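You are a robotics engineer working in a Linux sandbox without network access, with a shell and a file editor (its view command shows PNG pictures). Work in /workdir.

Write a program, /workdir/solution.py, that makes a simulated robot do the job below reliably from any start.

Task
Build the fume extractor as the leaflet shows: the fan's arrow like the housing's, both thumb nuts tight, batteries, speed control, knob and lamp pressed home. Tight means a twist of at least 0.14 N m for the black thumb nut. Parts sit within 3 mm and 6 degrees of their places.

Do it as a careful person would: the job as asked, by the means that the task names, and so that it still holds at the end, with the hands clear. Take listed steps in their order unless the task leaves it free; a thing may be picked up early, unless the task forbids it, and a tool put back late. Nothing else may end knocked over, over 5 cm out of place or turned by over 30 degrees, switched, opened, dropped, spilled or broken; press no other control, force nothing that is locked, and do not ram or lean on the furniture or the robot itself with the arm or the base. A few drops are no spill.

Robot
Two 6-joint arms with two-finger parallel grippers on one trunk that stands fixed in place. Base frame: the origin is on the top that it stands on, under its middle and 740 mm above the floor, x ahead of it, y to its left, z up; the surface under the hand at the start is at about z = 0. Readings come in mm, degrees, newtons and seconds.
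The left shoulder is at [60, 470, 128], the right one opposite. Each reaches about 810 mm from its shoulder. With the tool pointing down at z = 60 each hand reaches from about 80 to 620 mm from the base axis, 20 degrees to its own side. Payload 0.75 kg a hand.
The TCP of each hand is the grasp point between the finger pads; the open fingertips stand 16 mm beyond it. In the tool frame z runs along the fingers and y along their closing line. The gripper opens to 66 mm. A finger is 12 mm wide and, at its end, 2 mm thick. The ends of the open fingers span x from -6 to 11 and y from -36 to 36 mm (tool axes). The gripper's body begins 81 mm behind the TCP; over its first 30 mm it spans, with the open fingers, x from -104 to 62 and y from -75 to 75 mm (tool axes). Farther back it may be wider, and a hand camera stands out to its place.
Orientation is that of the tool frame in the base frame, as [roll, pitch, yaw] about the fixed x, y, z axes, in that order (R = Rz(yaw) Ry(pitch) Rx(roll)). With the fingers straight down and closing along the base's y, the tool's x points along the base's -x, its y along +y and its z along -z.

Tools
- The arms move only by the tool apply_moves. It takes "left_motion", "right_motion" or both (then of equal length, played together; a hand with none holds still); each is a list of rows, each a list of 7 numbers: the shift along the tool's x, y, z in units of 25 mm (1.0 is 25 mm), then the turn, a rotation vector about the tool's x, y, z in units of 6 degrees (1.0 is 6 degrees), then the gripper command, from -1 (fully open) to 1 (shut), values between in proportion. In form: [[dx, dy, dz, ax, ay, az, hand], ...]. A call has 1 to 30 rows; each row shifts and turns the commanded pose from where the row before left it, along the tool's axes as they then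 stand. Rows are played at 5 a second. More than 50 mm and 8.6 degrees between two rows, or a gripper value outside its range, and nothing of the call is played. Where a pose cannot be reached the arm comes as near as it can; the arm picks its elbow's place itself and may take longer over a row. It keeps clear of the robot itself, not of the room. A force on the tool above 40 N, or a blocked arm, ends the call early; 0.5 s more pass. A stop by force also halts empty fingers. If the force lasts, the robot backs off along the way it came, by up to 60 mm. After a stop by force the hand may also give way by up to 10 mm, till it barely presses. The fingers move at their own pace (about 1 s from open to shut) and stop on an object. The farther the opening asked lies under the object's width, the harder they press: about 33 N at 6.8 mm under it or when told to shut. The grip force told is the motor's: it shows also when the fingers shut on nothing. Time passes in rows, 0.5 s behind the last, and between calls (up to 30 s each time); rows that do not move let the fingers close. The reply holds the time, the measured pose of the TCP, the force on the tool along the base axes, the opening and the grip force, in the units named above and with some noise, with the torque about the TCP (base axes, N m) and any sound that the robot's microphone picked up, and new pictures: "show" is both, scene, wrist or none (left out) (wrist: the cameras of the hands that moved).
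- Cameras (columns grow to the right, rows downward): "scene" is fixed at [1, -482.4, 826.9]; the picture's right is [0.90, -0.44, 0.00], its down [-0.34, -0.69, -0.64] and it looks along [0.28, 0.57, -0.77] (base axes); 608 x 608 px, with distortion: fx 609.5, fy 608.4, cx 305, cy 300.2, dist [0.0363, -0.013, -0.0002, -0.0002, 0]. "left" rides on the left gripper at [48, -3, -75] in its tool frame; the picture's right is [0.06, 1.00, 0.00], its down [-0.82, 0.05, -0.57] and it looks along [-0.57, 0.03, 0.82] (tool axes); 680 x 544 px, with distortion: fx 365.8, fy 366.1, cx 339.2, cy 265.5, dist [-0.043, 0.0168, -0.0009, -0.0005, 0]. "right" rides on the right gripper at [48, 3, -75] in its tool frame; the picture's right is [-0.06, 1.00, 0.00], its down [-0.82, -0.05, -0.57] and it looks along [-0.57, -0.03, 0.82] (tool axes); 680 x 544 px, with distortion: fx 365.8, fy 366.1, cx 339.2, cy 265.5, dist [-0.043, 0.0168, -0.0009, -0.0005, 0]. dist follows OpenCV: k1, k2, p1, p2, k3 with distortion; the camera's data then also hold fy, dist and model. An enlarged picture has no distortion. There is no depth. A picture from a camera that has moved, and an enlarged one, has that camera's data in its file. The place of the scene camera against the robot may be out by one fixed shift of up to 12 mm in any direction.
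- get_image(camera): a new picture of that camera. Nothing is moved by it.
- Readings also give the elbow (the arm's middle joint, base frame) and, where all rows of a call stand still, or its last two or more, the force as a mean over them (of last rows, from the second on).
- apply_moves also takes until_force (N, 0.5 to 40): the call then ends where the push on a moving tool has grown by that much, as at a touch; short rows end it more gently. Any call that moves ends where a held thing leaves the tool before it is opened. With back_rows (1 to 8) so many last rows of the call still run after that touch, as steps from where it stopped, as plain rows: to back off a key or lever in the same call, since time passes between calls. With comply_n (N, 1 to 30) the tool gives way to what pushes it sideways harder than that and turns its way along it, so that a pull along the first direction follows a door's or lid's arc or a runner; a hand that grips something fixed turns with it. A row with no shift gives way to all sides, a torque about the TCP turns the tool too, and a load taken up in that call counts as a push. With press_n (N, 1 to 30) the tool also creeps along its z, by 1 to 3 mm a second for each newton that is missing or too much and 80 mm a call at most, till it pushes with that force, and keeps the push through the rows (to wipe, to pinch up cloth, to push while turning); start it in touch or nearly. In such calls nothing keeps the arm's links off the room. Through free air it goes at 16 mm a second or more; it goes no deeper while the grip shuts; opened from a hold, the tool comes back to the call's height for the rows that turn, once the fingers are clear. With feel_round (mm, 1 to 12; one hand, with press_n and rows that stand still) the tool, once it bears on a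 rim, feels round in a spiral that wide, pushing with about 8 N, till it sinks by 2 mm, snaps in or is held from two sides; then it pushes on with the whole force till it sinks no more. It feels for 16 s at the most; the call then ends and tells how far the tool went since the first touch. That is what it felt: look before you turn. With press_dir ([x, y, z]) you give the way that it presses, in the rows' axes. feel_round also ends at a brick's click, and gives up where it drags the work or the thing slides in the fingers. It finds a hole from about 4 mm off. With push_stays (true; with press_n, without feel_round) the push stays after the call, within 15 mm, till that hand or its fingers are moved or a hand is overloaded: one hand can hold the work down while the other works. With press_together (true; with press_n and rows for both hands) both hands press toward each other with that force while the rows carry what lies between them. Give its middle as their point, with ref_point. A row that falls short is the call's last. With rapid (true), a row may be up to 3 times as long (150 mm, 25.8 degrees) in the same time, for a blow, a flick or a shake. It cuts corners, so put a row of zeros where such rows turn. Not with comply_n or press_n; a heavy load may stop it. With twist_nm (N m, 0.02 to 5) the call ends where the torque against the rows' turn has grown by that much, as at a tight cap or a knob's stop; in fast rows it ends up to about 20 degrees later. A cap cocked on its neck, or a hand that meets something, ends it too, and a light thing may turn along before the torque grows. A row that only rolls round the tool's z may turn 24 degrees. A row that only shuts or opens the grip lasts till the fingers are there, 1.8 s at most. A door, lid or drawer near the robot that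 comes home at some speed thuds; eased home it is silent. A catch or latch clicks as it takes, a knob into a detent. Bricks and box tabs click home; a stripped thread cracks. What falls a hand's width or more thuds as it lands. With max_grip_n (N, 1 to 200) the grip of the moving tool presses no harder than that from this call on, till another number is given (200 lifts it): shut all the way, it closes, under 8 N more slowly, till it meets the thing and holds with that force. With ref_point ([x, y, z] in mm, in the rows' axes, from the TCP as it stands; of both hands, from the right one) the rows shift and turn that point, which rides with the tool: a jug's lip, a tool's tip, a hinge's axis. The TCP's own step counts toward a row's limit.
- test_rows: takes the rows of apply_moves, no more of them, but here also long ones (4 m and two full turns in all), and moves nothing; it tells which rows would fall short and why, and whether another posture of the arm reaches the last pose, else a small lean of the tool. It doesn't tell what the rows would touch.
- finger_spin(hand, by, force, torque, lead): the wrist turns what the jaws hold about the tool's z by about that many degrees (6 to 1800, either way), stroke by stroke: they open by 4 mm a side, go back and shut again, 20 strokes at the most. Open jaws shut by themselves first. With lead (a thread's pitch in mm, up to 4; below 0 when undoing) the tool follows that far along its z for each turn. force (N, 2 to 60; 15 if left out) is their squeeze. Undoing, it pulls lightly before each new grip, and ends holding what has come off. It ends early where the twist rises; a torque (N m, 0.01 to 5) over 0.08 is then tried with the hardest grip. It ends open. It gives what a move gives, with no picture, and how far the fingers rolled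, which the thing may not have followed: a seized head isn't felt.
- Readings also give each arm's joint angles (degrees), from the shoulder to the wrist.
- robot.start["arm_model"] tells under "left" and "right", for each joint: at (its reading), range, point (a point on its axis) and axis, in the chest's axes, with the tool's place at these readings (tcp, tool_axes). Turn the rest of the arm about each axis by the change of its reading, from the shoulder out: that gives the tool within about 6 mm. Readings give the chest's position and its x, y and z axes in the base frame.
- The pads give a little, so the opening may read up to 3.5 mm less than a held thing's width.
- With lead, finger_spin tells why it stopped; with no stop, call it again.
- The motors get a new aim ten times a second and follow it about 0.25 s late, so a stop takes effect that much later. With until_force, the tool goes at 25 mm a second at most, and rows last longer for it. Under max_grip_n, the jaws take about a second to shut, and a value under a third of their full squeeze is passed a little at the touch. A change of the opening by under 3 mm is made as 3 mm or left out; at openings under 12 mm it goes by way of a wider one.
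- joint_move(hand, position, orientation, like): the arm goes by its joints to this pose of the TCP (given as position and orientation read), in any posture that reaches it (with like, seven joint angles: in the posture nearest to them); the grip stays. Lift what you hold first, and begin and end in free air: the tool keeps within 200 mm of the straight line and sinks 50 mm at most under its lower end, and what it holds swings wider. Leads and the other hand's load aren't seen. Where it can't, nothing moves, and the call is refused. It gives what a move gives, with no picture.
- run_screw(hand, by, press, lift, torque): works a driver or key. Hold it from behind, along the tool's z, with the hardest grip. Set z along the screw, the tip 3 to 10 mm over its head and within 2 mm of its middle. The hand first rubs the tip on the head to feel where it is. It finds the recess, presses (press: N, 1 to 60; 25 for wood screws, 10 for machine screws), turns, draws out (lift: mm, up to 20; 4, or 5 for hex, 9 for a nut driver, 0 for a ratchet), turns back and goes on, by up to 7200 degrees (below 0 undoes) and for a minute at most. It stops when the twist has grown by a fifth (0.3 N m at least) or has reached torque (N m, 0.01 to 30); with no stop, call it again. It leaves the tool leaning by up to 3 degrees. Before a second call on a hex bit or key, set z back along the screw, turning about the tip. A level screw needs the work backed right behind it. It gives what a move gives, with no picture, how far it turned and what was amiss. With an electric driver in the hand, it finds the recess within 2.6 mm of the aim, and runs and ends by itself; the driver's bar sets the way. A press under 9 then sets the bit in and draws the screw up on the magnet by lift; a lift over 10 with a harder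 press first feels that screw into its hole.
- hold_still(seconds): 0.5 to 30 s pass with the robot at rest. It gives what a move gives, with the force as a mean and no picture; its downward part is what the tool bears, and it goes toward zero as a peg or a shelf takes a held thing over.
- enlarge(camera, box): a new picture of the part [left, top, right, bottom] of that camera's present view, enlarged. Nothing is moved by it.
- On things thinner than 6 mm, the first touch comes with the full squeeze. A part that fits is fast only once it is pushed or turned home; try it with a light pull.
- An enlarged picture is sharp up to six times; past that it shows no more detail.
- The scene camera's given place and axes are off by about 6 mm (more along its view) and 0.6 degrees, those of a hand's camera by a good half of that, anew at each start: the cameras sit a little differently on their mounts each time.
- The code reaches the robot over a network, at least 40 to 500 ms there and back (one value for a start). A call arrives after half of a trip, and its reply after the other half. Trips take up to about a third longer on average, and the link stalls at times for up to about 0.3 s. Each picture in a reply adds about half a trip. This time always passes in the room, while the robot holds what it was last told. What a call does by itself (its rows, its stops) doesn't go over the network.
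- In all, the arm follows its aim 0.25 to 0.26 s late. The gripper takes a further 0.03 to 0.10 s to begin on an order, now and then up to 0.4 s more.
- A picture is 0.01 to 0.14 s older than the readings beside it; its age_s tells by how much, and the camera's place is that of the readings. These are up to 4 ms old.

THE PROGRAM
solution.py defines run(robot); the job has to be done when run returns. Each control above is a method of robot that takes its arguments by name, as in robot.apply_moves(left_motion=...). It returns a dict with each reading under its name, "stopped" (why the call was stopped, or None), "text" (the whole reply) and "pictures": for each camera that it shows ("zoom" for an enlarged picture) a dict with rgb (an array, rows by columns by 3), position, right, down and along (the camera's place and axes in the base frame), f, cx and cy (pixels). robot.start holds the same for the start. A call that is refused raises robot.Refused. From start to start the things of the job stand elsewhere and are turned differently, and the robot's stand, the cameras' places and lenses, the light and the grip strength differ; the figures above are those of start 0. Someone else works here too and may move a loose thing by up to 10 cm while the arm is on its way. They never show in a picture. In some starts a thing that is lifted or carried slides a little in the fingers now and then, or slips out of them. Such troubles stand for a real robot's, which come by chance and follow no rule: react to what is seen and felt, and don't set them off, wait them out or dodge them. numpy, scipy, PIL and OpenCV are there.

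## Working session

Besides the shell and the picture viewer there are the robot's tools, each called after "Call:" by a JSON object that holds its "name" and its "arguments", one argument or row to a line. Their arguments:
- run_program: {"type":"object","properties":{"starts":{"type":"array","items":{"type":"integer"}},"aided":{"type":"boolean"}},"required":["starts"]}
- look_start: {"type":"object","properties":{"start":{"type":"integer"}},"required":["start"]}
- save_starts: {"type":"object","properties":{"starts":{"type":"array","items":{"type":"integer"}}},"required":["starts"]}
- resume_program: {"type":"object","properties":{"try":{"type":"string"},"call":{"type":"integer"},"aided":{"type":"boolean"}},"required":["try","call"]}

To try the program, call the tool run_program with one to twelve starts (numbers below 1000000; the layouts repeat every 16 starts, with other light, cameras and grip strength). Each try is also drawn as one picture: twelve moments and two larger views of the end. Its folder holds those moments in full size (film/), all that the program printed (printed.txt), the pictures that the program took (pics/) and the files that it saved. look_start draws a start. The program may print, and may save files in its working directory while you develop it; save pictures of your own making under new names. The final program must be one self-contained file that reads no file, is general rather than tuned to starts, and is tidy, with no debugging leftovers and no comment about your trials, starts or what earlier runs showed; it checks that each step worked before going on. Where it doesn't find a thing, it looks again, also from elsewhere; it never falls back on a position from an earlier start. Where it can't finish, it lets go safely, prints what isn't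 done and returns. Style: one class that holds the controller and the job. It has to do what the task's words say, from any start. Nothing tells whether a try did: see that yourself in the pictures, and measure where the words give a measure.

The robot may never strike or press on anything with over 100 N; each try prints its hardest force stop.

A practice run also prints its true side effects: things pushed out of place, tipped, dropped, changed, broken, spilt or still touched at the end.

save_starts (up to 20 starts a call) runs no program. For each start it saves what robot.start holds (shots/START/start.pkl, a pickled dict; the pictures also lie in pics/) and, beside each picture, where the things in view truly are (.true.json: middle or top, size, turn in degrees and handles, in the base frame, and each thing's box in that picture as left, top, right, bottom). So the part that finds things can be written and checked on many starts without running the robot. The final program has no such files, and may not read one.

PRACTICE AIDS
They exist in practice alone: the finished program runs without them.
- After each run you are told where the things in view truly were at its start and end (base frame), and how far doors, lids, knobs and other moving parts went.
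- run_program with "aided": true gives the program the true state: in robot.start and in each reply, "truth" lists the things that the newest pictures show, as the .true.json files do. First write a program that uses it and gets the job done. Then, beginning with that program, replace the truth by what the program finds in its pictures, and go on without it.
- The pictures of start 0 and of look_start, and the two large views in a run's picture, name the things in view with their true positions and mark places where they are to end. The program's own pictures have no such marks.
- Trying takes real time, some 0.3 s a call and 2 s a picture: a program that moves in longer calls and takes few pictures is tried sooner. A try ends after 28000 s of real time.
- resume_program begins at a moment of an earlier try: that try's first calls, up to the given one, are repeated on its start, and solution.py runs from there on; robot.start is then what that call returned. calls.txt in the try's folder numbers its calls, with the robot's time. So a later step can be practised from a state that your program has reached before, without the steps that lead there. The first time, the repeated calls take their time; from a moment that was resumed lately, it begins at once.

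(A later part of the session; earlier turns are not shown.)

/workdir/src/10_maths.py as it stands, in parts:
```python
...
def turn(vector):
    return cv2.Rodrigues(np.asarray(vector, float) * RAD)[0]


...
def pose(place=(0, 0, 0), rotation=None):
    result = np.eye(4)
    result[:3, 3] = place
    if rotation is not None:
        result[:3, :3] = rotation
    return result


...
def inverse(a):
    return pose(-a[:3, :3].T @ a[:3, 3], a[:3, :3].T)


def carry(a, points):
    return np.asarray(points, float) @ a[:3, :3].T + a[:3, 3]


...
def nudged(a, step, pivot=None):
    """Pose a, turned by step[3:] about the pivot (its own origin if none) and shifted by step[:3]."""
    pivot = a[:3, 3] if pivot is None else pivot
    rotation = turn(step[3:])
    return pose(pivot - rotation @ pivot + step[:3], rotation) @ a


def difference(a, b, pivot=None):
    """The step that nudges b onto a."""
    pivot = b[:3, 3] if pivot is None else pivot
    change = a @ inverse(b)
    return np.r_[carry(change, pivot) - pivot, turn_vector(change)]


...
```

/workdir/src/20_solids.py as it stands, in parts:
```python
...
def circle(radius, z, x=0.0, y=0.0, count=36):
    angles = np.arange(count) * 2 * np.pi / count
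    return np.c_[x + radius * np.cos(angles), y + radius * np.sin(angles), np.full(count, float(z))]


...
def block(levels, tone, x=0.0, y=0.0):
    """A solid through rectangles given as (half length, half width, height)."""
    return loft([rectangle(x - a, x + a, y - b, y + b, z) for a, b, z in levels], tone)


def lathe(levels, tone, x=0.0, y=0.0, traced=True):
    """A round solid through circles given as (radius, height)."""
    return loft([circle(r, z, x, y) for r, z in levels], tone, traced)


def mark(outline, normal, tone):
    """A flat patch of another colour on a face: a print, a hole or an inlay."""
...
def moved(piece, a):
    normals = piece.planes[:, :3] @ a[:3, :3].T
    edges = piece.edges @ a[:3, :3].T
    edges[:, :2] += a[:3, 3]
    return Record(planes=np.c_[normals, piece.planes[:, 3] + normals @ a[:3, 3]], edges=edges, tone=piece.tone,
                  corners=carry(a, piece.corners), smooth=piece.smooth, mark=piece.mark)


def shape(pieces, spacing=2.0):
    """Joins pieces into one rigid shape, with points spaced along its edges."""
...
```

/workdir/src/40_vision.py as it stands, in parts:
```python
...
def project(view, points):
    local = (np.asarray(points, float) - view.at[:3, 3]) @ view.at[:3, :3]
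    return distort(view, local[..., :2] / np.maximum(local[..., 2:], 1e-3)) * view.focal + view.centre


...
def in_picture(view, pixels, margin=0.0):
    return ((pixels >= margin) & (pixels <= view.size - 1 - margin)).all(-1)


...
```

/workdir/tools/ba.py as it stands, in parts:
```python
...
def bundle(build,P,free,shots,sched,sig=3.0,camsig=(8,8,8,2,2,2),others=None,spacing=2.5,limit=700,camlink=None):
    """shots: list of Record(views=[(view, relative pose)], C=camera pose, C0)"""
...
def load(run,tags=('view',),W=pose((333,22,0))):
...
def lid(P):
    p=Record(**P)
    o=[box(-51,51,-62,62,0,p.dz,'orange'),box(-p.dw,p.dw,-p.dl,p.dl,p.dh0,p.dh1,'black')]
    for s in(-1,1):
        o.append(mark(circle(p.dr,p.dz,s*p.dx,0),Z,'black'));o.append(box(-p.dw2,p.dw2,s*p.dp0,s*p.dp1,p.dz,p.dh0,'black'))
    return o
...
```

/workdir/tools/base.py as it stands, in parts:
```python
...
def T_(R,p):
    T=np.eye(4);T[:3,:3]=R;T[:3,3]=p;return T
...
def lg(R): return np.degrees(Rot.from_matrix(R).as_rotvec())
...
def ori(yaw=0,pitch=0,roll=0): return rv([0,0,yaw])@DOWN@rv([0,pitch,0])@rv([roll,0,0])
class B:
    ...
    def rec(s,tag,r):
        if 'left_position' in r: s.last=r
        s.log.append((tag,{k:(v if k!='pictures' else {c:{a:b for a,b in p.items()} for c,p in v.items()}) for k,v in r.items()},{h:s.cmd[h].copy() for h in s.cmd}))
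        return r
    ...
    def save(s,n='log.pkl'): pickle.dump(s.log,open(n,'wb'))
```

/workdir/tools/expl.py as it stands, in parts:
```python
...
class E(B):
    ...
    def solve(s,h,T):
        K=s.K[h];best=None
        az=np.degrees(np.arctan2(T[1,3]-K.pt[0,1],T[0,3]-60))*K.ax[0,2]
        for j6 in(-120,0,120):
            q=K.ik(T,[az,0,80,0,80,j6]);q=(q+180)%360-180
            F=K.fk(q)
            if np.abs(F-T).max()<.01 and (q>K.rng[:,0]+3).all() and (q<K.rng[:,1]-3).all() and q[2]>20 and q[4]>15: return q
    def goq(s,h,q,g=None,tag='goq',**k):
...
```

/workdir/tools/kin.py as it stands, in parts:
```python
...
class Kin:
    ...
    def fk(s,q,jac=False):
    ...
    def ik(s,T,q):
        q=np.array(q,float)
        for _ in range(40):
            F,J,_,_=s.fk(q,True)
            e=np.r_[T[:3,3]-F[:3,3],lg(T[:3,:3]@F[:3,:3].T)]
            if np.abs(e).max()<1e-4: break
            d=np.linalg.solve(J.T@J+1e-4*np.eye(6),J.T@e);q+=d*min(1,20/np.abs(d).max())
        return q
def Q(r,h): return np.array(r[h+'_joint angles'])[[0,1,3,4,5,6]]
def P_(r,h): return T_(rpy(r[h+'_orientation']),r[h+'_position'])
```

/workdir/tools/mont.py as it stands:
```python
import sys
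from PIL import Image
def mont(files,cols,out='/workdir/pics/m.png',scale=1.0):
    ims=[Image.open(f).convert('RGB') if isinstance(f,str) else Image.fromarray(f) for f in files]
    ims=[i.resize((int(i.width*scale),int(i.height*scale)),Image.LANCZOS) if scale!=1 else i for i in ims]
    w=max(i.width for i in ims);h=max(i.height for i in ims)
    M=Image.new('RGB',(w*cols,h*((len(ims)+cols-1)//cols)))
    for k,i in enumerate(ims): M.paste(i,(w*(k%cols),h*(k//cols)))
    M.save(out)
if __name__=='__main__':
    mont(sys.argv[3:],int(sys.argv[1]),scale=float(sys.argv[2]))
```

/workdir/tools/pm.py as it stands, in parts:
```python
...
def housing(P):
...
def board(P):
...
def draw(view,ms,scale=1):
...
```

View /workdir/pics/m.png

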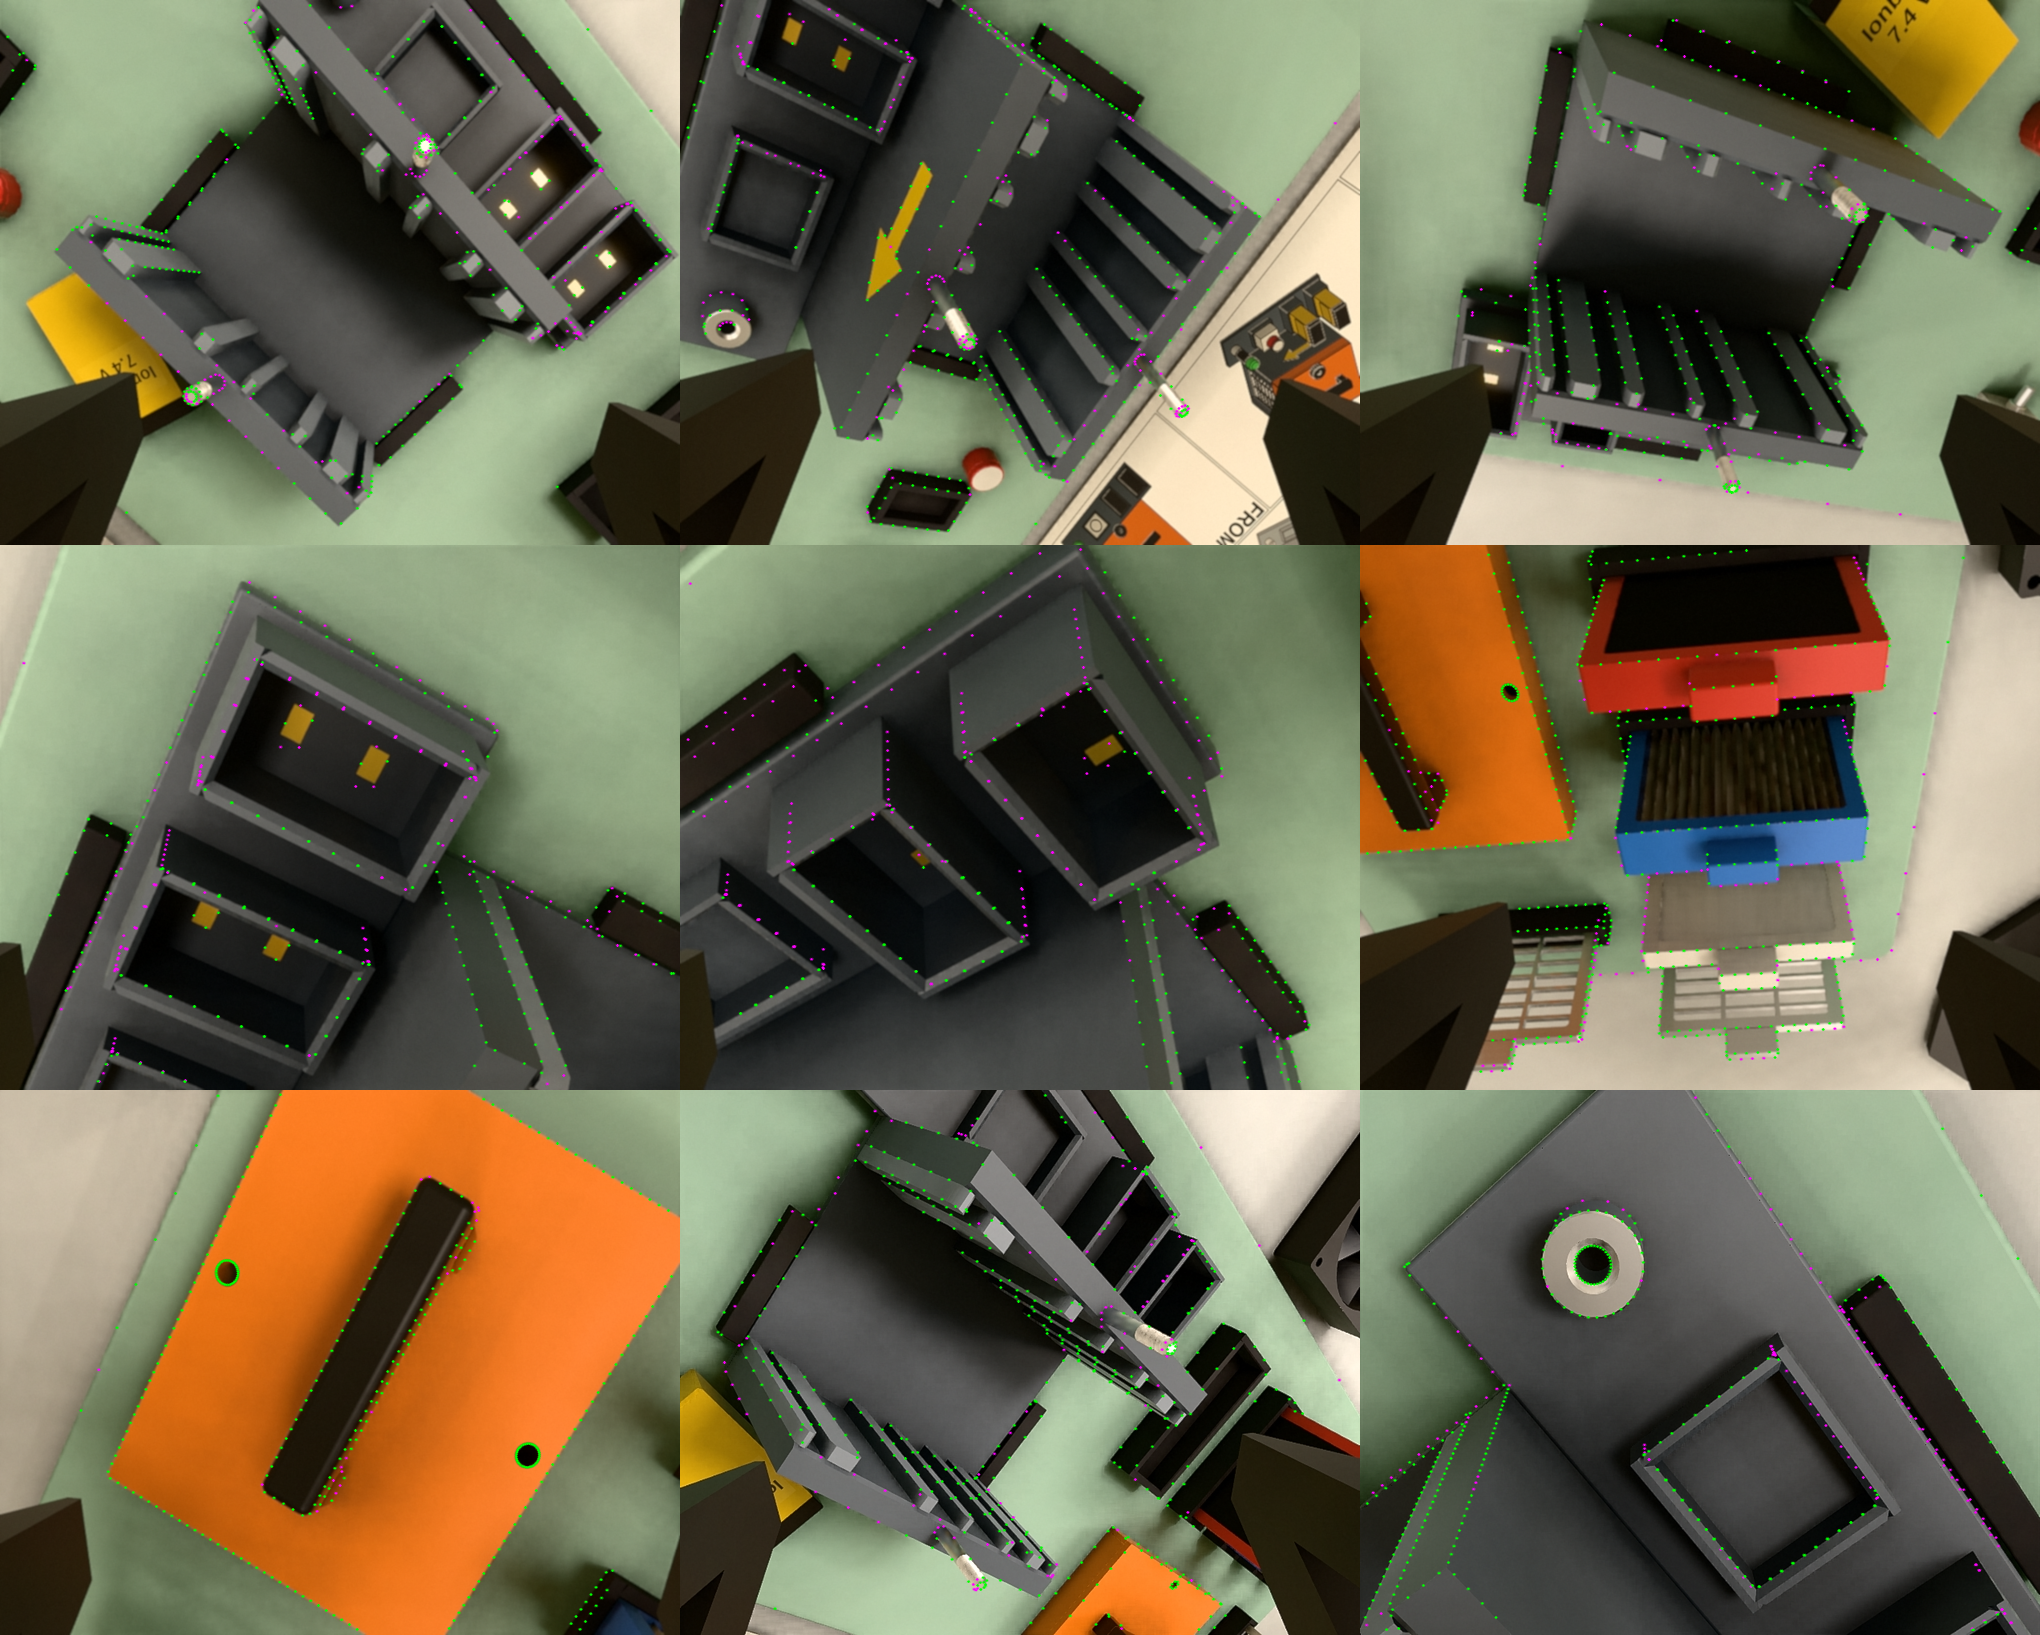

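```bash
cd /workdir/tools; cat > ba2.py <<'EOF'
from ba import *
shots=load('005_start7')+load('006_start7')
P,Cs=pickle.load(open('/workdir/pics/ba1.pkl','rb'))
for s in shots: s.C=Cs[s.key];s.C0=s.C.copy()
P.update(bw=10.3,bl=19.3,bt=3,bh=39.5,bf=2,cw=15.3,cl=13.3,ch=26,b1=72,b2=30,cy=-22,sz=16,fz=14,gy=3,ahw=10,aw=4,az=68,
 ba_cap=64,c_h=26,c_cr=4.5,c_ch=29,c_sr=3,l_pr=2.5,l_p=10,l_br=7.5,l_b=36,l_g0=38.5,l_g1=51.5,l_tr=6,k_r=9.8,k_w=8.5,n_r=10.6,n_h=3,f_b=36,f_hub=14,f_hole=35.7)
def battery(P): return [block([(18,9,0),(19,10,1),(19,10,P['ba_cap'])],'yellow'),box(-19,19,-10,10,P['ba_cap'],70,'black')]
def control(P):
    p=Record(**P);return [block([(12,14,0),(13,15,1),(13,15,p.c_h)],'white'),lathe([(p.c_cr,p.c_h),(p.c_cr,p.c_ch)],'steel'),lathe([(p.c_sr,p.c_ch),(p.c_sr,40.3),(p.c_sr-.7,41)],'steel')]
def lamp(P):
    p=Record(**P);return [lathe([(p.l_pr-.6,0),(p.l_pr,.6),(p.l_pr,p.l_p)],'steel'),lathe([(p.l_br-1,p.l_p),(p.l_br,p.l_p+1),(p.l_br,p.l_b)],'black'),lathe([(p.l_br-.5,p.l_b),(9,p.l_g0),(9,p.l_g1),(p.l_tr,54)],'green')]
def knob(P): return [lathe([(P['k_r'],0),(P['k_r'],15),(P['k_r']-.7,16)],'red'),mark(circle(P['k_w'],16),Z,'white')]
def nut(P): return [lathe([(P['n_r'],0),(P['n_r'],12)],'black'),mark(circle(P['n_h'],12),Z,'black')]
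def fan(P):
    o=[box(-40,40,-12.5,12.5,0,80,'black')]
    for s in(-1,1):
        for r in(P['f_b'],P['f_hub']): o.append(mark(circle(r,0)[:,[0,2,1]]+[0,s*12.5,40],s*Y,'black'))
    return o
side=turn([90,0,0]);sideb=turn([0,90,0])
items=[(battery,(335,-313,18),35,side),(battery,(419,-21,18),35,side),(control,(282,-169,21),20.5,sideb),(lamp,(213,-230,16),27,turn([87,0,0])),(knob,(407,-101,16),8,np.eye(3)),(nut,(226,-285,14),6,np.eye(3)),(nut,(126,-161,6),6,np.eye(3)),(fan,(147,198,12.5),40,side),(fan,(147,198,12.5),40,side.T)][:-1]
poses=[]
for s in shots:
    for v,rel in s.views: v.at=s.C@rel;v.blockers=[(b,v.at@t) for b,t in v.rel_blockers]
for f,c,hz,R in items:
    S=shape(f(P));c=np.array(c,float)-[333,22,0]
    V=[s.views[0][0] for s in shots];V=[v for v in V if in_picture(v,project(v,c),30) and (c-v.at[:3,3])@v.at[:3,2]>0 and project(v,c)[1]<230]
    V=sorted(V,key=lambda v:np.linalg.norm(v.at[:3,3]-c))[:3];best=None
    for yaw in range(0,360,15) if f not in(knob,nut) else [0]:
        T=pose(c,turn([0,0,yaw])@R)@pose((0,0,-hz));r=fit(V,S,T,[2,2,1,1,1,8],reaches=(6,3),limit=150)
        if best is None or r.score>best.score: best=r
    print(f.__name__,len(V),round(best.score,2),(carry(best.pose,[0,0,hz])+[333,22,0]).round(1),best.pose[:3,2].round(2));poses.append((best.pose,c))
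for i in range(len(poses)):
    for k in range(6): P[f'_{i}_{k}']=0
def build(P):
    o=housing(P)+board(P)+[moved(q,pose((P['lidx'],P['lidy'],8))) for q in lid(P)]
    for t,tone,x,y in((12,'red',P['px1'],P['py1']),(16,'blue',P['px1'],P['py2']),(8,'white',P['px1'],P['py3']),(4,'steel',P['px1'],P['py4']),(4,'steel',P['px2'],P['py4'])):
        tt=P['tt'] if t>4 else 4
        o+=[box(x-40,x+40,y-t/2,y+t/2,12,92,tone),box(x-P['tw'],x+P['tw'],y-tt/2,y+tt/2,92,106,tone)]
    for i,((f,_,_,_),(T,c)) in enumerate(zip(items,poses)):
        T=nudged(T,np.array([P[f'_{i}_{k}'] for k in range(6)]),c);o+=[moved(q,T) for q in f(P)]
    return o
fixed=['bz','hl','sy','fb','kt','ohr']
free=[k for k in P if k not in fixed]
P,ms,sd=bundle(build,P,free,shots,[(4,[1.5,1.2,1]),(4,[1.2,1,.8]),(3,[1,.6,.5]),(2,[.6,.5,.4])],sig=1.5,camsig=(3,3,3,.8,.8,.8),spacing=2,limit=1000)
print(', '.join(f'{k}={P[k]:.1f}' +(f'({s:.1f})' if s>.25 else '') for k,s in zip(free,sd) if k[0]!='_'))
pickle.dump((P,{s.key:s.C for s in shots}),open('/workdir/pics/ba2.pkl','wb'))
mont([draw(shots[k].views[1][0],ms) for k in(6,7,23,26,30,33,34,39,41)],3,scale=.85)
EOF
time python3 ba2.py
```

```text
battery 3 0.67 [ 334.7 -312.5   17.9] [ 0.22 -0.97 -0.01]
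battery 3 0.5 [418.8 -21.5  17.8] [ 0.3   0.95 -0.  ]
control 3 0.75 [ 282.1 -169.2   20.5] [ 1.   -0.02  0.  ]
lamp 3 0.35 [ 213.8 -230.7   14.7] [ 0.89 -0.45  0.05]
knob 3 0.76 [ 407.  -101.4   15.6] [-0.   -0.01  1.  ]
nut 3 0.45 [ 225.7 -285.3   13.8] [0.   0.01 1.  ]
nut 3 0.57 [ 125.8 -161.6    6.1] [-0.  0.  1.]
fan 3 0.55 [147.2 198.5  11.6] [-1.   -0.09 -0.  ]
reach 4 inliers 0.743
reach 4 inliers 0.763
reach 3 inliers 0.768
reach 2 inliers 0.768
fz=13.8, wz=94.0, wi=40.7, wo=51.1, sx=-105.0, sz=17.5, rx=35.5, rz=93.9, rc=1.5, rcz=2.1, stx=44.6, stz=126.1, str=2.5, e0=57.4, e1=52.8, e2=42.3, e3=33.7, e4=27.4, e5=10.7, e6=5.3, e7=-7.3, e8=-15.2, e9=-40.9, e10=-52.7, e11=-57.4, px=-78.1, b1=72.0, b2=30.0, bw=10.3, bl=19.3, bt=3.3, bh=39.7, bf=1.5, cy=-22.0, cw=15.4, cl=13.4, ch=27.6, ly=-70.1, lr=8.0, lh=30.2, lhr=2.9, g=8.0, gx=2.1, gy=3.2, at=23.2, ap=-24.3(0.6), ah=-3.6, az=69.5, aw=5.5, ahw=13.8(0.4), bx0=-134.7, bx1=143.7, by0=-379.4, by1=400.5, s1a=62.1, s1b=70.9, s1x0=-9.8, s1x1=39.9, sh=15.0, s2a=-105.3, s2b=-114.0, s2y=34.9, s3a=51.5, s3b=60.1, s3y=35.1(0.5), hx=-55.0, hz=25.4, hw=44.4, ht=4.3, y_fan=152.1, y_carbon=210.2, y_pleat=262.3, y_fleece=310.4, y_gr=355.4, gx2=60.1, kx=50.1, ky1=-155.1, ky2=-220.0, kl=24.5, kw=15.5, kz=19.4, ox=-23.0, oy=-280.1, orr=9.0, oz=19.9, lx0=-128.6, lx1=-115.5, ly0=-348.7(0.5), ly1=-276.3, dz=19.9, dw=6.8, dl=38.6, dh0=34.1, dh1=42.0, dr=2.9, dx=44.5, dw2=6.7, dp0=27.6, dp1=36.5, lidx=69.9, lidy=235.3, tt=7.9, tw=10.7, py1=210.2, py2=262.2, py3=310.2, py4=355.2, px2=60.1, px1=-55.0, ba_cap=62.3, c_h=26.1, c_cr=4.8, c_ch=29.7, c_sr=3.0, l_pr=1.6, l_p=11.8, l_br=7.1, l_b=38.0, l_g0=38.7, l_g1=51.5, l_tr=6.4(0.3), k_r=9.6, k_w=8.9, n_r=10.7, n_h=2.9, f_b=37.3, f_hub=14.9, f_hole=35.7(1.5)
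real	1m2.825s
user	1m27.055s
sys	0m1.836s
```

View /workdir/pics/m.png

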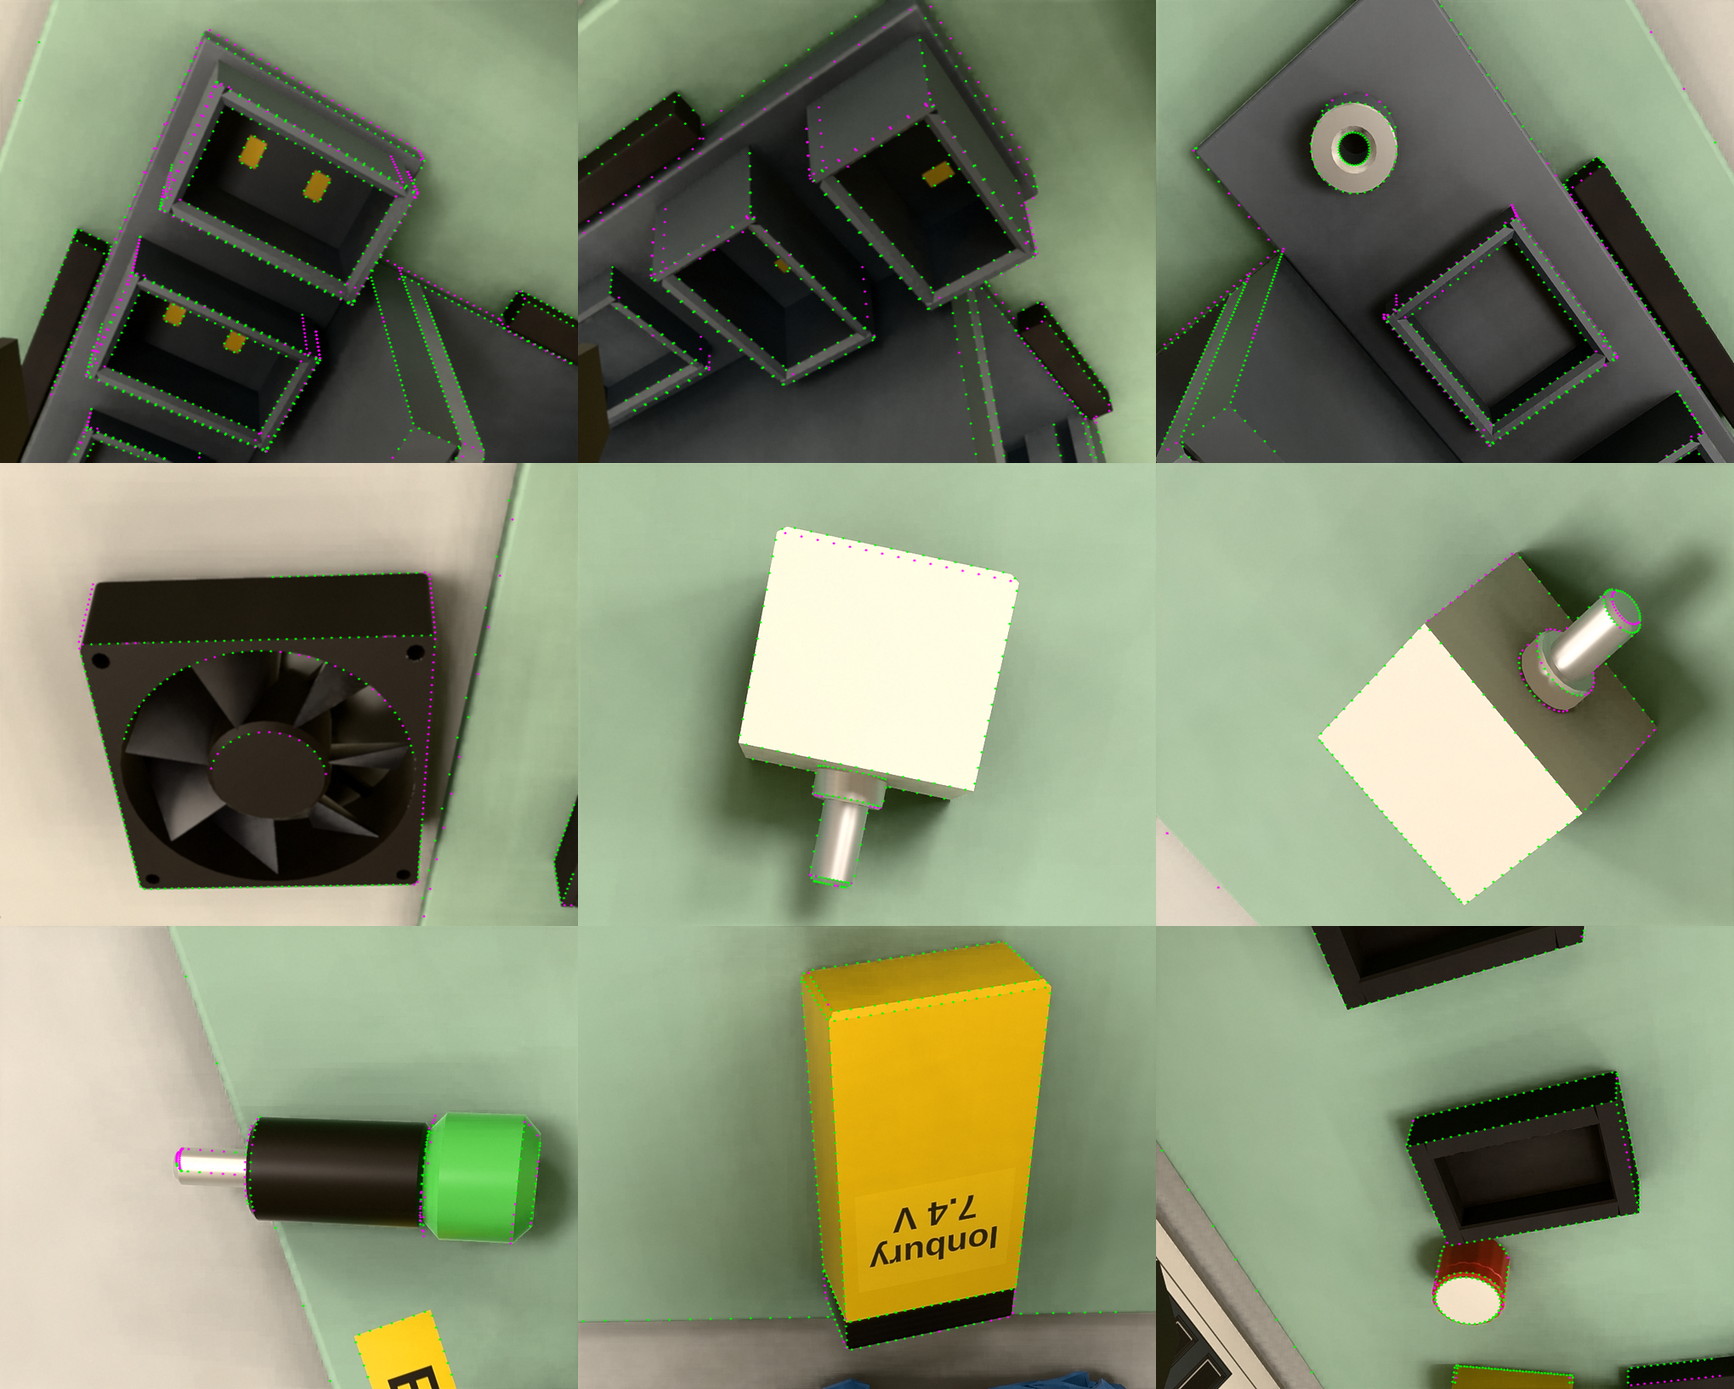

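```bash
cd /workdir/tools
cat > kcal.py <<'EOF'
from ba import *
from kin import Kin
np.set_printoptions(precision=2,suppress=True,linewidth=200)
shots=load('005_start7')+load('006_start7')
P,Cs=pickle.load(open('/workdir/pics/ba2.pkl','rb'))
st=pickle.load(open('/workdir/shots/7/start.pkl','rb'));W=pose((333,22,0))
def grav(K,q):
    T,J,Pj,A=K.fk(q,True)
    pts=[(2,(Pj[1]+Pj[2])/2,.8),(3,Pj[3],.9),(5,Pj[4]+(T[:3,3]-Pj[4])*.35,.9)]
    tau=np.zeros(6)
    for n,p,m in pts:
        for j in range(n if n<5 else 6): tau[j]+=A[j]@np.cross(p-Pj[j],[0,0,-9.81*m])/1000
    return tau
for h in('left','right'):
    K=Kin(st['arm_model'][h]);S=[s for s in shots if s.h==h]
    D=[]
    for s in S:
        T=P_(s.r,h);q=K.ik(T,Q(s.r,h));D.append((q,grav(K,q),inverse(T)@W@s.read,W@Cs[s.key],K.ik(s.cmd,q)-q))
    for name,use in(('offsets',0),('+gravity',1),('+dir',2),('+sign',3)):
        def res(x,full=False):
            o=[]
            for q,g,M,C,e in D:
                qq=q+x[:6]+(use>0)*x[6:12]*g+(use>1)*x[18:24]*np.tanh(e/.15)+(use>2)*x[24:30]*np.tanh(g/.05)
                o.append(difference(C,K.fk(qq)@nudged(M,x[12:18]))*[1,1,1,4,4,4])
            return np.array(o)/[1,1,1,4,4,4] if full else np.r_[np.ravel(o),x[:12]/3,x[12:15]/3,x[15:18]/.4,x[18:]]
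        r=optimize.least_squares(res,np.zeros(30),loss='soft_l1');R=res(r.x,True)
        print(h,name,'rms',np.sqrt((R**2).mean(0)),'med',np.median(np.abs(R),0));print('    off',r.x[:6],'g',r.x[6:12],'cam',r.x[12:18],'dir',r.x[18:24],'sg',r.x[24:])
    for d,e in list(zip(D,R))[::2]: print(d[0].round(),d[1],d[4],e)
EOF
python3 kcal.py
```

```text
left offsets rms [1.13 2.47 1.66 0.6  0.43 0.29] med [0.37 0.94 0.55 0.1  0.08 0.05]
    off [ 0.76  0.75 -0.67 -2.84  0.69 -1.84] g [-0. -0.  0. -0. -0. -0.] cam [ 0.85 -1.91  1.74 -0.14  0.28  0.06] dir [0. 0. 0. 0. 0. 0.] sg [0. 0. 0. 0. 0. 0.]
left +gravity rms [1.08 2.51 1.29 0.56 0.44 0.29] med [0.4  0.96 0.43 0.13 0.07 0.05]
    off [ 0.76  0.95 -3.59 -2.84  0.68 -1.84] g [ 0.   -0.03  0.66 -0.1  -0.27  0.02] cam [ 0.83 -1.86  1.74 -0.15  0.26  0.06] dir [0. 0. 0. 0. 0. 0.] sg [0. 0. 0. 0. 0. 0.]
left +dir rms [1.02 2.48 1.15 0.55 0.42 0.26] med [0.49 0.94 0.43 0.11 0.06 0.07]
    off [ 0.76  1.03 -3.63 -2.69  0.61 -1.83] g [-0.   -0.05  0.68  0.03 -0.53  0.02] cam [ 0.84 -1.95  1.64 -0.14  0.24  0.06] dir [-0.01 -0.09 -0.08 -0.19 -0.18 -0.02] sg [0. 0. 0. 0. 0. 0.]
left +sign rms [1.   2.47 1.11 0.54 0.41 0.26] med [0.56 1.01 0.44 0.11 0.06 0.07]
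    off [ 0.76  0.94 -3.46 -2.68  0.6  -1.84] g [-0.   -0.05  0.7   0.28 -1.27  0.02] cam [ 0.81 -1.95  1.58 -0.14  0.22  0.06] dir [-0.01 -0.08 -0.08 -0.2  -0.18 -0.02] sg [-0.    0.1  -0.26 -0.04  0.13  0.04]
[48. 26. 54. 20. 96. 95.] [ 0.    8.35  4.38 -0.2   0.05  0.  ] [-0.06 -0.7   0.98  0.43 -0.76  0.21] [ 0.75 -1.79  0.32 -0.    0.07  0.1 ]
[ 75.  14.  77. -21.  83.  17.] [ 0.    7.27  4.48  0.22  0.06 -0.  ] [ 0.08 -1.47  0.44  0.46 -0.3   0.44] [ 0.56  0.49 -0.34  0.06 -0.07  0.01]
[67. 21. 60. -6. 94. 65.] [ 0.    7.97  4.42  0.06  0.06 -0.  ] [ 0.11 -1.43 -0.18  0.5  -0.19  0.28] [ 0.3  -0.82  0.54 -0.07 -0.04 -0.02]
[64.  9. 90. -1. 78.  2.] [ 0.    6.67  4.39  0.01  0.03 -0.  ] [ 0.2   0.18 -0.4   0.54 -0.19  0.07] [ 0.58 -0.27 -0.23  0.12 -0.06  0.07]
[ 53.   1.  92.  -7.  98. 138.] [ 0.    5.72  4.28  0.08 -0.12  0.  ] [-0.58  0.1  -0.35  0.47  0.12  0.19] [0.98 0.15 0.18 0.13 0.19 0.13]
[ 29.  15.  78.  13. 110. 136.] [ 0.    7.1   4.16 -0.13 -0.24  0.  ] [ 0.3   0.08 -0.15  0.06  0.12  0.26] [ 0.09 -1.01  0.45  0.1  -0.03  0.08]
[  0. -23. 120.  33.  83. 156.] [ 0.    3.02  4.4  -0.33 -0.01  0.  ] [-0.06 -0.03  0.24 -0.06 -0.16  0.75] [-0.57 -2.66  0.27  0.23 -0.29  0.07]
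[ 47.  23.  71. -15.  97. 148.] [ 0.    8.01  4.28  0.16 -0.12  0.  ] [ 0.11  0.22 -0.42  0.09  0.15 -0.23] [ 0.28 -0.35  0.32  0.19 -0.04  0.04]
[ 35.  -1. 100. -18.  87.  87.] [ 0.    5.44  4.3   0.19 -0.06 -0.  ] [ 0.19  0.14 -0.28  0.07 -0.07  0.13] [ 0.2  -1.08  0.26  0.07 -0.01 -0.06]
[ 58.  -4. 101.  11.  96.  28.] [ 0.    5.03  4.25 -0.12 -0.13  0.  ] [-0.25 -0.23  0.72  0.74 -0.18 -0.99] [-0.01  0.37 -0.37  0.18  0.04  0.09]
[  52.   -1.   96.    9.   94. -124.] [ 0.    5.45  4.3  -0.1  -0.1   0.  ] [ 0.2   0.04 -0.12  0.63 -0.08 -0.53] [-0.64 -0.14  0.44  0.23 -0.36 -0.01]
[ 118.  -48.  146.  -36.   67. -162.] [ 0.    0.57  4.56  0.33  0.12 -0.  ] [ 0.7   0.08 -0.43  0.43  0.12  0.1 ] [ 1.12  9.95 -4.3   2.42  1.46 -1.01]
right offsets rms [0.9  1.56 0.89 0.44 0.4  0.31] med [0.55 0.5  0.29 0.19 0.1  0.07]
    off [-0.92 -0.13 -0.01  2.09  0.52 -0.13] g [ 0. -0. -0. -0. -0.  0.] cam [ 0.37 -1.91  2.61  0.23 -0.23  0.02] dir [0. 0. 0. 0. 0. 0.] sg [0. 0. 0. 0. 0. 0.]
right +gravity rms [0.86 1.59 0.93 0.42 0.39 0.31] med [0.6  0.58 0.39 0.16 0.12 0.07]
    off [-0.91  0.01 -0.26  2.1   0.51 -0.13] g [ 0.   -0.02  0.06  0.32 -0.3  -0.  ] cam [ 0.33 -1.99  2.49  0.23 -0.23  0.02] dir [0. 0. 0. 0. 0. 0.] sg [0. 0. 0. 0. 0. 0.]
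right +dir rms [0.82 1.54 0.91 0.41 0.37 0.32] med [0.5  0.47 0.55 0.15 0.13 0.08]
    off [-0.93  0.01 -0.47  1.93  0.48 -0.15] g [ 0.   -0.01  0.11  0.31 -0.37 -0.  ] cam [ 0.36 -2.04  2.35  0.25 -0.23  0.02] dir [-0.03  0.11  0.03  0.17  0.   -0.01] sg [0. 0. 0. 0. 0. 0.]
right +sign rms [0.81 1.54 0.94 0.39 0.38 0.32] med [0.46 0.5  0.53 0.15 0.12 0.07]
    off [-0.93  0.01 -0.38  1.91  0.47 -0.16] g [ 0.   -0.01  0.1   0.99 -1.11 -0.  ] cam [ 0.35 -2.01  2.35  0.24 -0.23  0.02] dir [-0.03  0.11  0.03  0.19  0.01 -0.01] sg [ 0.    0.   -0.04 -0.13  0.11 -0.  ]
[50. 27. 53. 22. 91. 96.] [ 0.    8.57  4.44 -0.23  0.09  0.  ] [-0.15 -0.16 -0.42  1.2  -0.13  0.01] [-0.3  -1.38 -0.    0.21  0.42  0.07]
[ 74.  20.  67. -16.  84.  33.] [ 0.    7.96  4.51  0.17  0.09 -0.  ] [-0.28 -1.78  0.01  0.95 -0.44  0.11] [-0.56 -0.6   0.53  0.2   0.03 -0.17]
[ 69.  31.  43.  -7. 100.  69.] [0.   8.75 4.31 0.07 0.07 0.  ] [-0.09 -0.44 -0.65  1.03 -0.15  0.1 ] [-0.42 -1.27  0.24  0.17  0.25 -0.11]
[ 43.  38.  50.   0. 105.  -2.] [ 0.    9.24  4.28 -0.   -0.13 -0.  ] [-0.02 -0.37 -0.02  0.86 -0.21 -0.33] [-0.53  0.02 -1.75 -0.09 -0.12 -0.04]
[ 34.  -1. 115.  24.  64. -36.] [ 0.    5.22  4.08 -0.2  -0.    0.  ] [-0.45 -0.72  0.44  1.02  0.14 -0.99] [ 0.46  0.48 -0.54 -0.06  0.09  0.07]
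[ 34.  17.  92.  23.  85. 162.] [ 0.    7.13  4.05 -0.23 -0.15 -0.  ] [-0.22 -0.1   0.01  0.97 -0.27  0.23] [-0.77  0.53 -0.53 -0.04  0.01 -0.03]
[ 22. -17. 135.  36.  64. 159.] [ 0.    3.27  3.89 -0.29 -0.08 -0.  ] [-0.33  0.49  0.33  0.8   0.39  0.01] [ 1.46 -1.44  1.22 -0.52  0.28  0.63]
[ 13. -18. 136.  29.  69. 169.] [ 0.    3.09  3.87 -0.25 -0.1  -0.  ] [-0.62  0.46 -0.56  0.62  0.55 -0.05] [ 1.79 -2.44  0.65 -1.1   1.51 -0.01]
[ 53. -10. 125. -24.  64. 139.] [ 0.    4.13  4.03  0.21 -0.01  0.  ] [ 0.04 -0.12 -0.48  0.79 -0.05 -0.94] [ 0.62 -0.1  -0.51 -0.09  0.05  0.06]
[ 43.   1. 109.  -1.  51. -34.] [ 0.    5.76  4.35  0.    0.2  -0.  ] [-0.43  0.19 -1.03  1.28  0.17 -1.01] [ 0.44  0.05 -0.09  0.23  0.03 -0.03]
[ 70.  -4. 121. -29.  71.  35.] [ 0.    4.74  3.86  0.25 -0.11 -0.  ] [ 0.27 -0.92  0.23  0.71 -0.38  0.29] [ 0.33 -5.89  3.14  1.18  0.38  1.25]
```

```bash
cd /workdir
mk(){ cat tools/base.py; grep -v '^from base' tools/kin.py; cat tools/expl.py; }; mk > solution.py; cat >> solution.py <<'EOF'
def run(robot):
    b=E(robot)
    def both(qs,n=1,hold=0,tag='',**k):
        M={}
        for h,q in qs.items():
            K=b.K[h];Ts=[K.fk(b.q[h]+(q-b.q[h])*i/n) for i in range(n+1)]
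            D=[np.linalg.inv(a)@c for a,c in zip(Ts,Ts[1:])]
            M[h+'_motion']=[[*map(float,d[:3,3]/25),*map(float,lg(d[:3,:3])/6),-1.] for d in D]+[[0,0,0,0,0,0,-1.]]*hold
            b.q[h]=q;b.cmd[h]=Ts[-1]
        return b.rec(tag,robot.apply_moves(**M,**k))
    home={'left':b.solve('left',T_(ori(),[330,60,190])),'right':b.solve('right',T_(ori(),[280,-250,130]))}
    b.goq('right',b.solve('right',T_(ori(),[280,-250,250])));b.goq('right',home['right']);b.goq('left',home['left'])
    sg=np.array([-1,-1,1,1,1,1.])
    x=0
    for d in [.25]*8+[-.25]*14+[.25]*8+[2,0,0,0,-2,0,0,0,2,-2]:
        x+=d;both({h:home[h]+sg*x for h in home},tag='stair')
    for d,n,hold in[(4,8,0),(0,1,0),(-4,8,2),(0,1,0),(4,2,2),(-4,2,2)]:
        x+=d;both({h:home[h]+sg*x for h in home},n,hold,tag='ramp')
    h='right'
    b.goq(h,b.solve(h,T_(ori(),[330,-110,130])),g=1)
    b.goq(h,b.solve(h,T_(ori(),[330,-110,50])))
    r=b.rec('touch',robot.apply_moves(right_motion=[[0,0,.1,0,0,0,1]]*20,until_force=5));print(r['text'])
    for i in range(2):
        r=b.rec('still',robot.apply_moves(right_motion=[[0,0,0,0,0,0,1]]*3));print(r['right_position'],r['right_force'])
    for d in(-.4,-.4,.4):
        r=b.rec('up',robot.apply_moves(right_motion=[[0,0,d/2,0,0,0,1]]*2+[[0,0,0,0,0,0,1]]*2));print(d,r['right_position'],r['right_force'])
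    r=b.rec('press',robot.apply_moves(right_motion=[[0,0,0,0,0,0,1]]*15,press_n=10));print(r['stopped'],r['right_position'],r['right_force'],[l for l in r['text'].split('\n') if not l.startswith(('left','right_','chest'))])
    for d in(0,-.4,-.4,-.4):
        r=b.rec('up',robot.apply_moves(right_motion=[[0,0,d/2,0,0,0,1]]*2+[[0,0,0,0,0,0,1]]*2));print(d,r['right_position'],r['right_force'])
    r=b.rec('jm',robot.joint_move(hand=h,position=r['right_position'],orientation=r['right_orientation']));print(r['clock'],r['right_position'],r['right_force'])
    r=b.rec('jm',robot.joint_move(hand=h,position=[330,-150,100],orientation=[180,0,180]));print(r['clock'],r['right_position'],r['right_orientation'],r['right_force'])
    print(robot.test_rows(right_motion=[[0,0,-1,0,0,0,1]]*2))
    b.save()
EOF
```

```text
(no output)
```

Call:
{"name": "run_program", "arguments": {
  "starts": [6]
}}

```text
start 6: the program ran to its end; ended at 89 s after 65 calls; force stops 0; side effects: none; picture: runs/007_start6/film.png
truly, at the start (base frame, mm): intake grille middle [278.0, 377.0, 59.0], turned -90.0 degrees; fleece filter middle [278.0, 332.0, 59.0], turned -90.0 degrees; pleated filter middle [278.0, 284.0, 59.0], turned -90.0 degrees; carbon filter middle [278.0, 232.0, 59.0], turned -90.0 degrees; extractor fan middle [169.0, 198.0, 40.0], turned 2.0 degrees; intake grille middle [393.0, 377.0, 59.0], turned -90.0 degrees; extractor lid middle [403.0, 257.0, 30.0], turned -90.0 degrees; black thumb nut middle [292.0, -188.0, 14.0], turned 115.0 degrees; slide-in battery middle [428.0, 121.0, 18.0], turned -12.0 degrees; black thumb nut middle [362.0, -282.0, 14.0], turned 46.0 degrees; slide-in battery middle [145.0, -76.0, 10.0], turned -100.0 degrees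; speed control middle [180.0, -222.0, 17.0], turned -44.0 degrees; speed knob middle [460.0, -174.0, 16.0], turned -98.0 degrees; pilot lamp middle [155.0, -136.0, 8.0], turned 150.0 degrees; extractor housing middle [306.0, 22.0, 67.0], turned -90.0 degrees; extractor work board middle [338.0, 32.0, 13.0], turned -90.0 degrees
truly, at the end (base frame, mm): intake grille middle [278.0, 377.0, 59.0], turned -90.0 degrees; fleece filter middle [278.0, 332.0, 59.0], turned -90.0 degrees; pleated filter middle [278.0, 284.0, 59.0], turned -90.0 degrees; carbon filter middle [278.0, 232.0, 59.0], turned -90.0 degrees; extractor fan middle [169.0, 198.0, 40.0], turned 2.0 degrees; intake grille middle [393.0, 377.0, 59.0], turned -90.0 degrees; extractor lid middle [403.0, 257.0, 30.0], turned -90.0 degrees; black thumb nut middle [292.0, -188.0, 14.0], turned 115.0 degrees; slide-in battery middle [428.0, 121.0, 18.0], turned -12.0 degrees; black thumb nut middle [362.0, -282.0, 14.0], turned 46.0 degrees; slide-in battery middle [145.0, -76.0, 10.0], turned -100.0 degrees; speed control middle [180.0, -222.0, 17.0], turned -44.0 degrees; speed knob middle [460.0, -174.0, 16.0], turned -98.0 degrees; pilot lamp middle [155.0, -136.0, 8.0], turned 150.0 degrees; extractor housing middle [306.0, 22.0, 67.0], turned -90.0 degrees; extractor work board middle [338.0, 32.0, 13.0], turned -90.0 degrees
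clock: 68.4
left_position: [329.9, 66.4, 190.6]
left_orientation: [179.6, -0.6, -178.7]
left_force: [-2.8, 4.4, -2.5]
left_torque: [-0.15, -0.02, 0.12]
left_gripper_width: 65.9
left_gripper_force: 0.2
left_joint angles: [56.1, 27.0, 0.0, 58.8, 0.3, 94.9, 57.3]
left_elbow: [165.2, 312.8, 367.9]
right_position: [332.4, -108.2, 23.9]
right_orientation: [179.4, 0.5, -180.0]
right_force: [0.9, 1.4, 0.2]
right_torque: [0.13, -0.18, 0.03]
right_gripper_width: 0.0
right_gripper_force: 25.8
right_joint angles: [53.1, 26.7, 0.0, 92.3, 0.0, 60.2, 53.0]
right_elbow: [173.1, -320.0, 369.2]
right joints allow a turn about the tool's z of: [120.0, -220.0]
chest position: [0.0, -0.0, 128.0]
chest axes: [[1.0, 0.0, 0.0], [0.0, 1.0, 0.0], [0.0, 0.0, 1.0]]
stopped in row 16 (right hand): the force on the tool changed by as much as was asked; the commanded pose now lies on the row's line, as far along as the tool got
[332.1, -108.5, 23.9] [5.9, 6.3, -0.3]
[332.0, -108.6, 23.9] [5.8, 6.5, 0.4]
-0.4 [328.1, -113.5, 24.6] [-0.2, -0.1, -6.2]
-0.4 [328.2, -113.5, 34.6] [0.9, 1.0, -5.0]
0.4 [331.2, -109.6, 35.0] [1.3, 2.4, 1.3]
None [332.3, -108.0, 23.9] [-0.7, -2.4, 13.2] ['clock: 80.0', "right joints allow a turn about the tool's z of: [120.0, -220.0]"]
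0 [332.3, -108.0, 23.9] [-1.1, -2.0, 12.7]
-0.4 [331.3, -109.3, 23.8] [1.2, 1.2, 0.2]
-0.4 [328.3, -113.1, 25.4] [-1.1, -1.4, -4.7]
-0.4 [327.8, -113.9, 33.0] [0.9, 1.1, -5.9]
87.5 [327.1, -115.0, 30.0] [0.8, 0.8, 3.6]
88.8 [329.1, -149.9, 87.2] [-178.7, -1.1, 179.9] [6.1, 8.5, -0.7]
{'stopped': None, 'text': 'every row is in reach', 'every row is in reach': '', 'pictures': {}}
```

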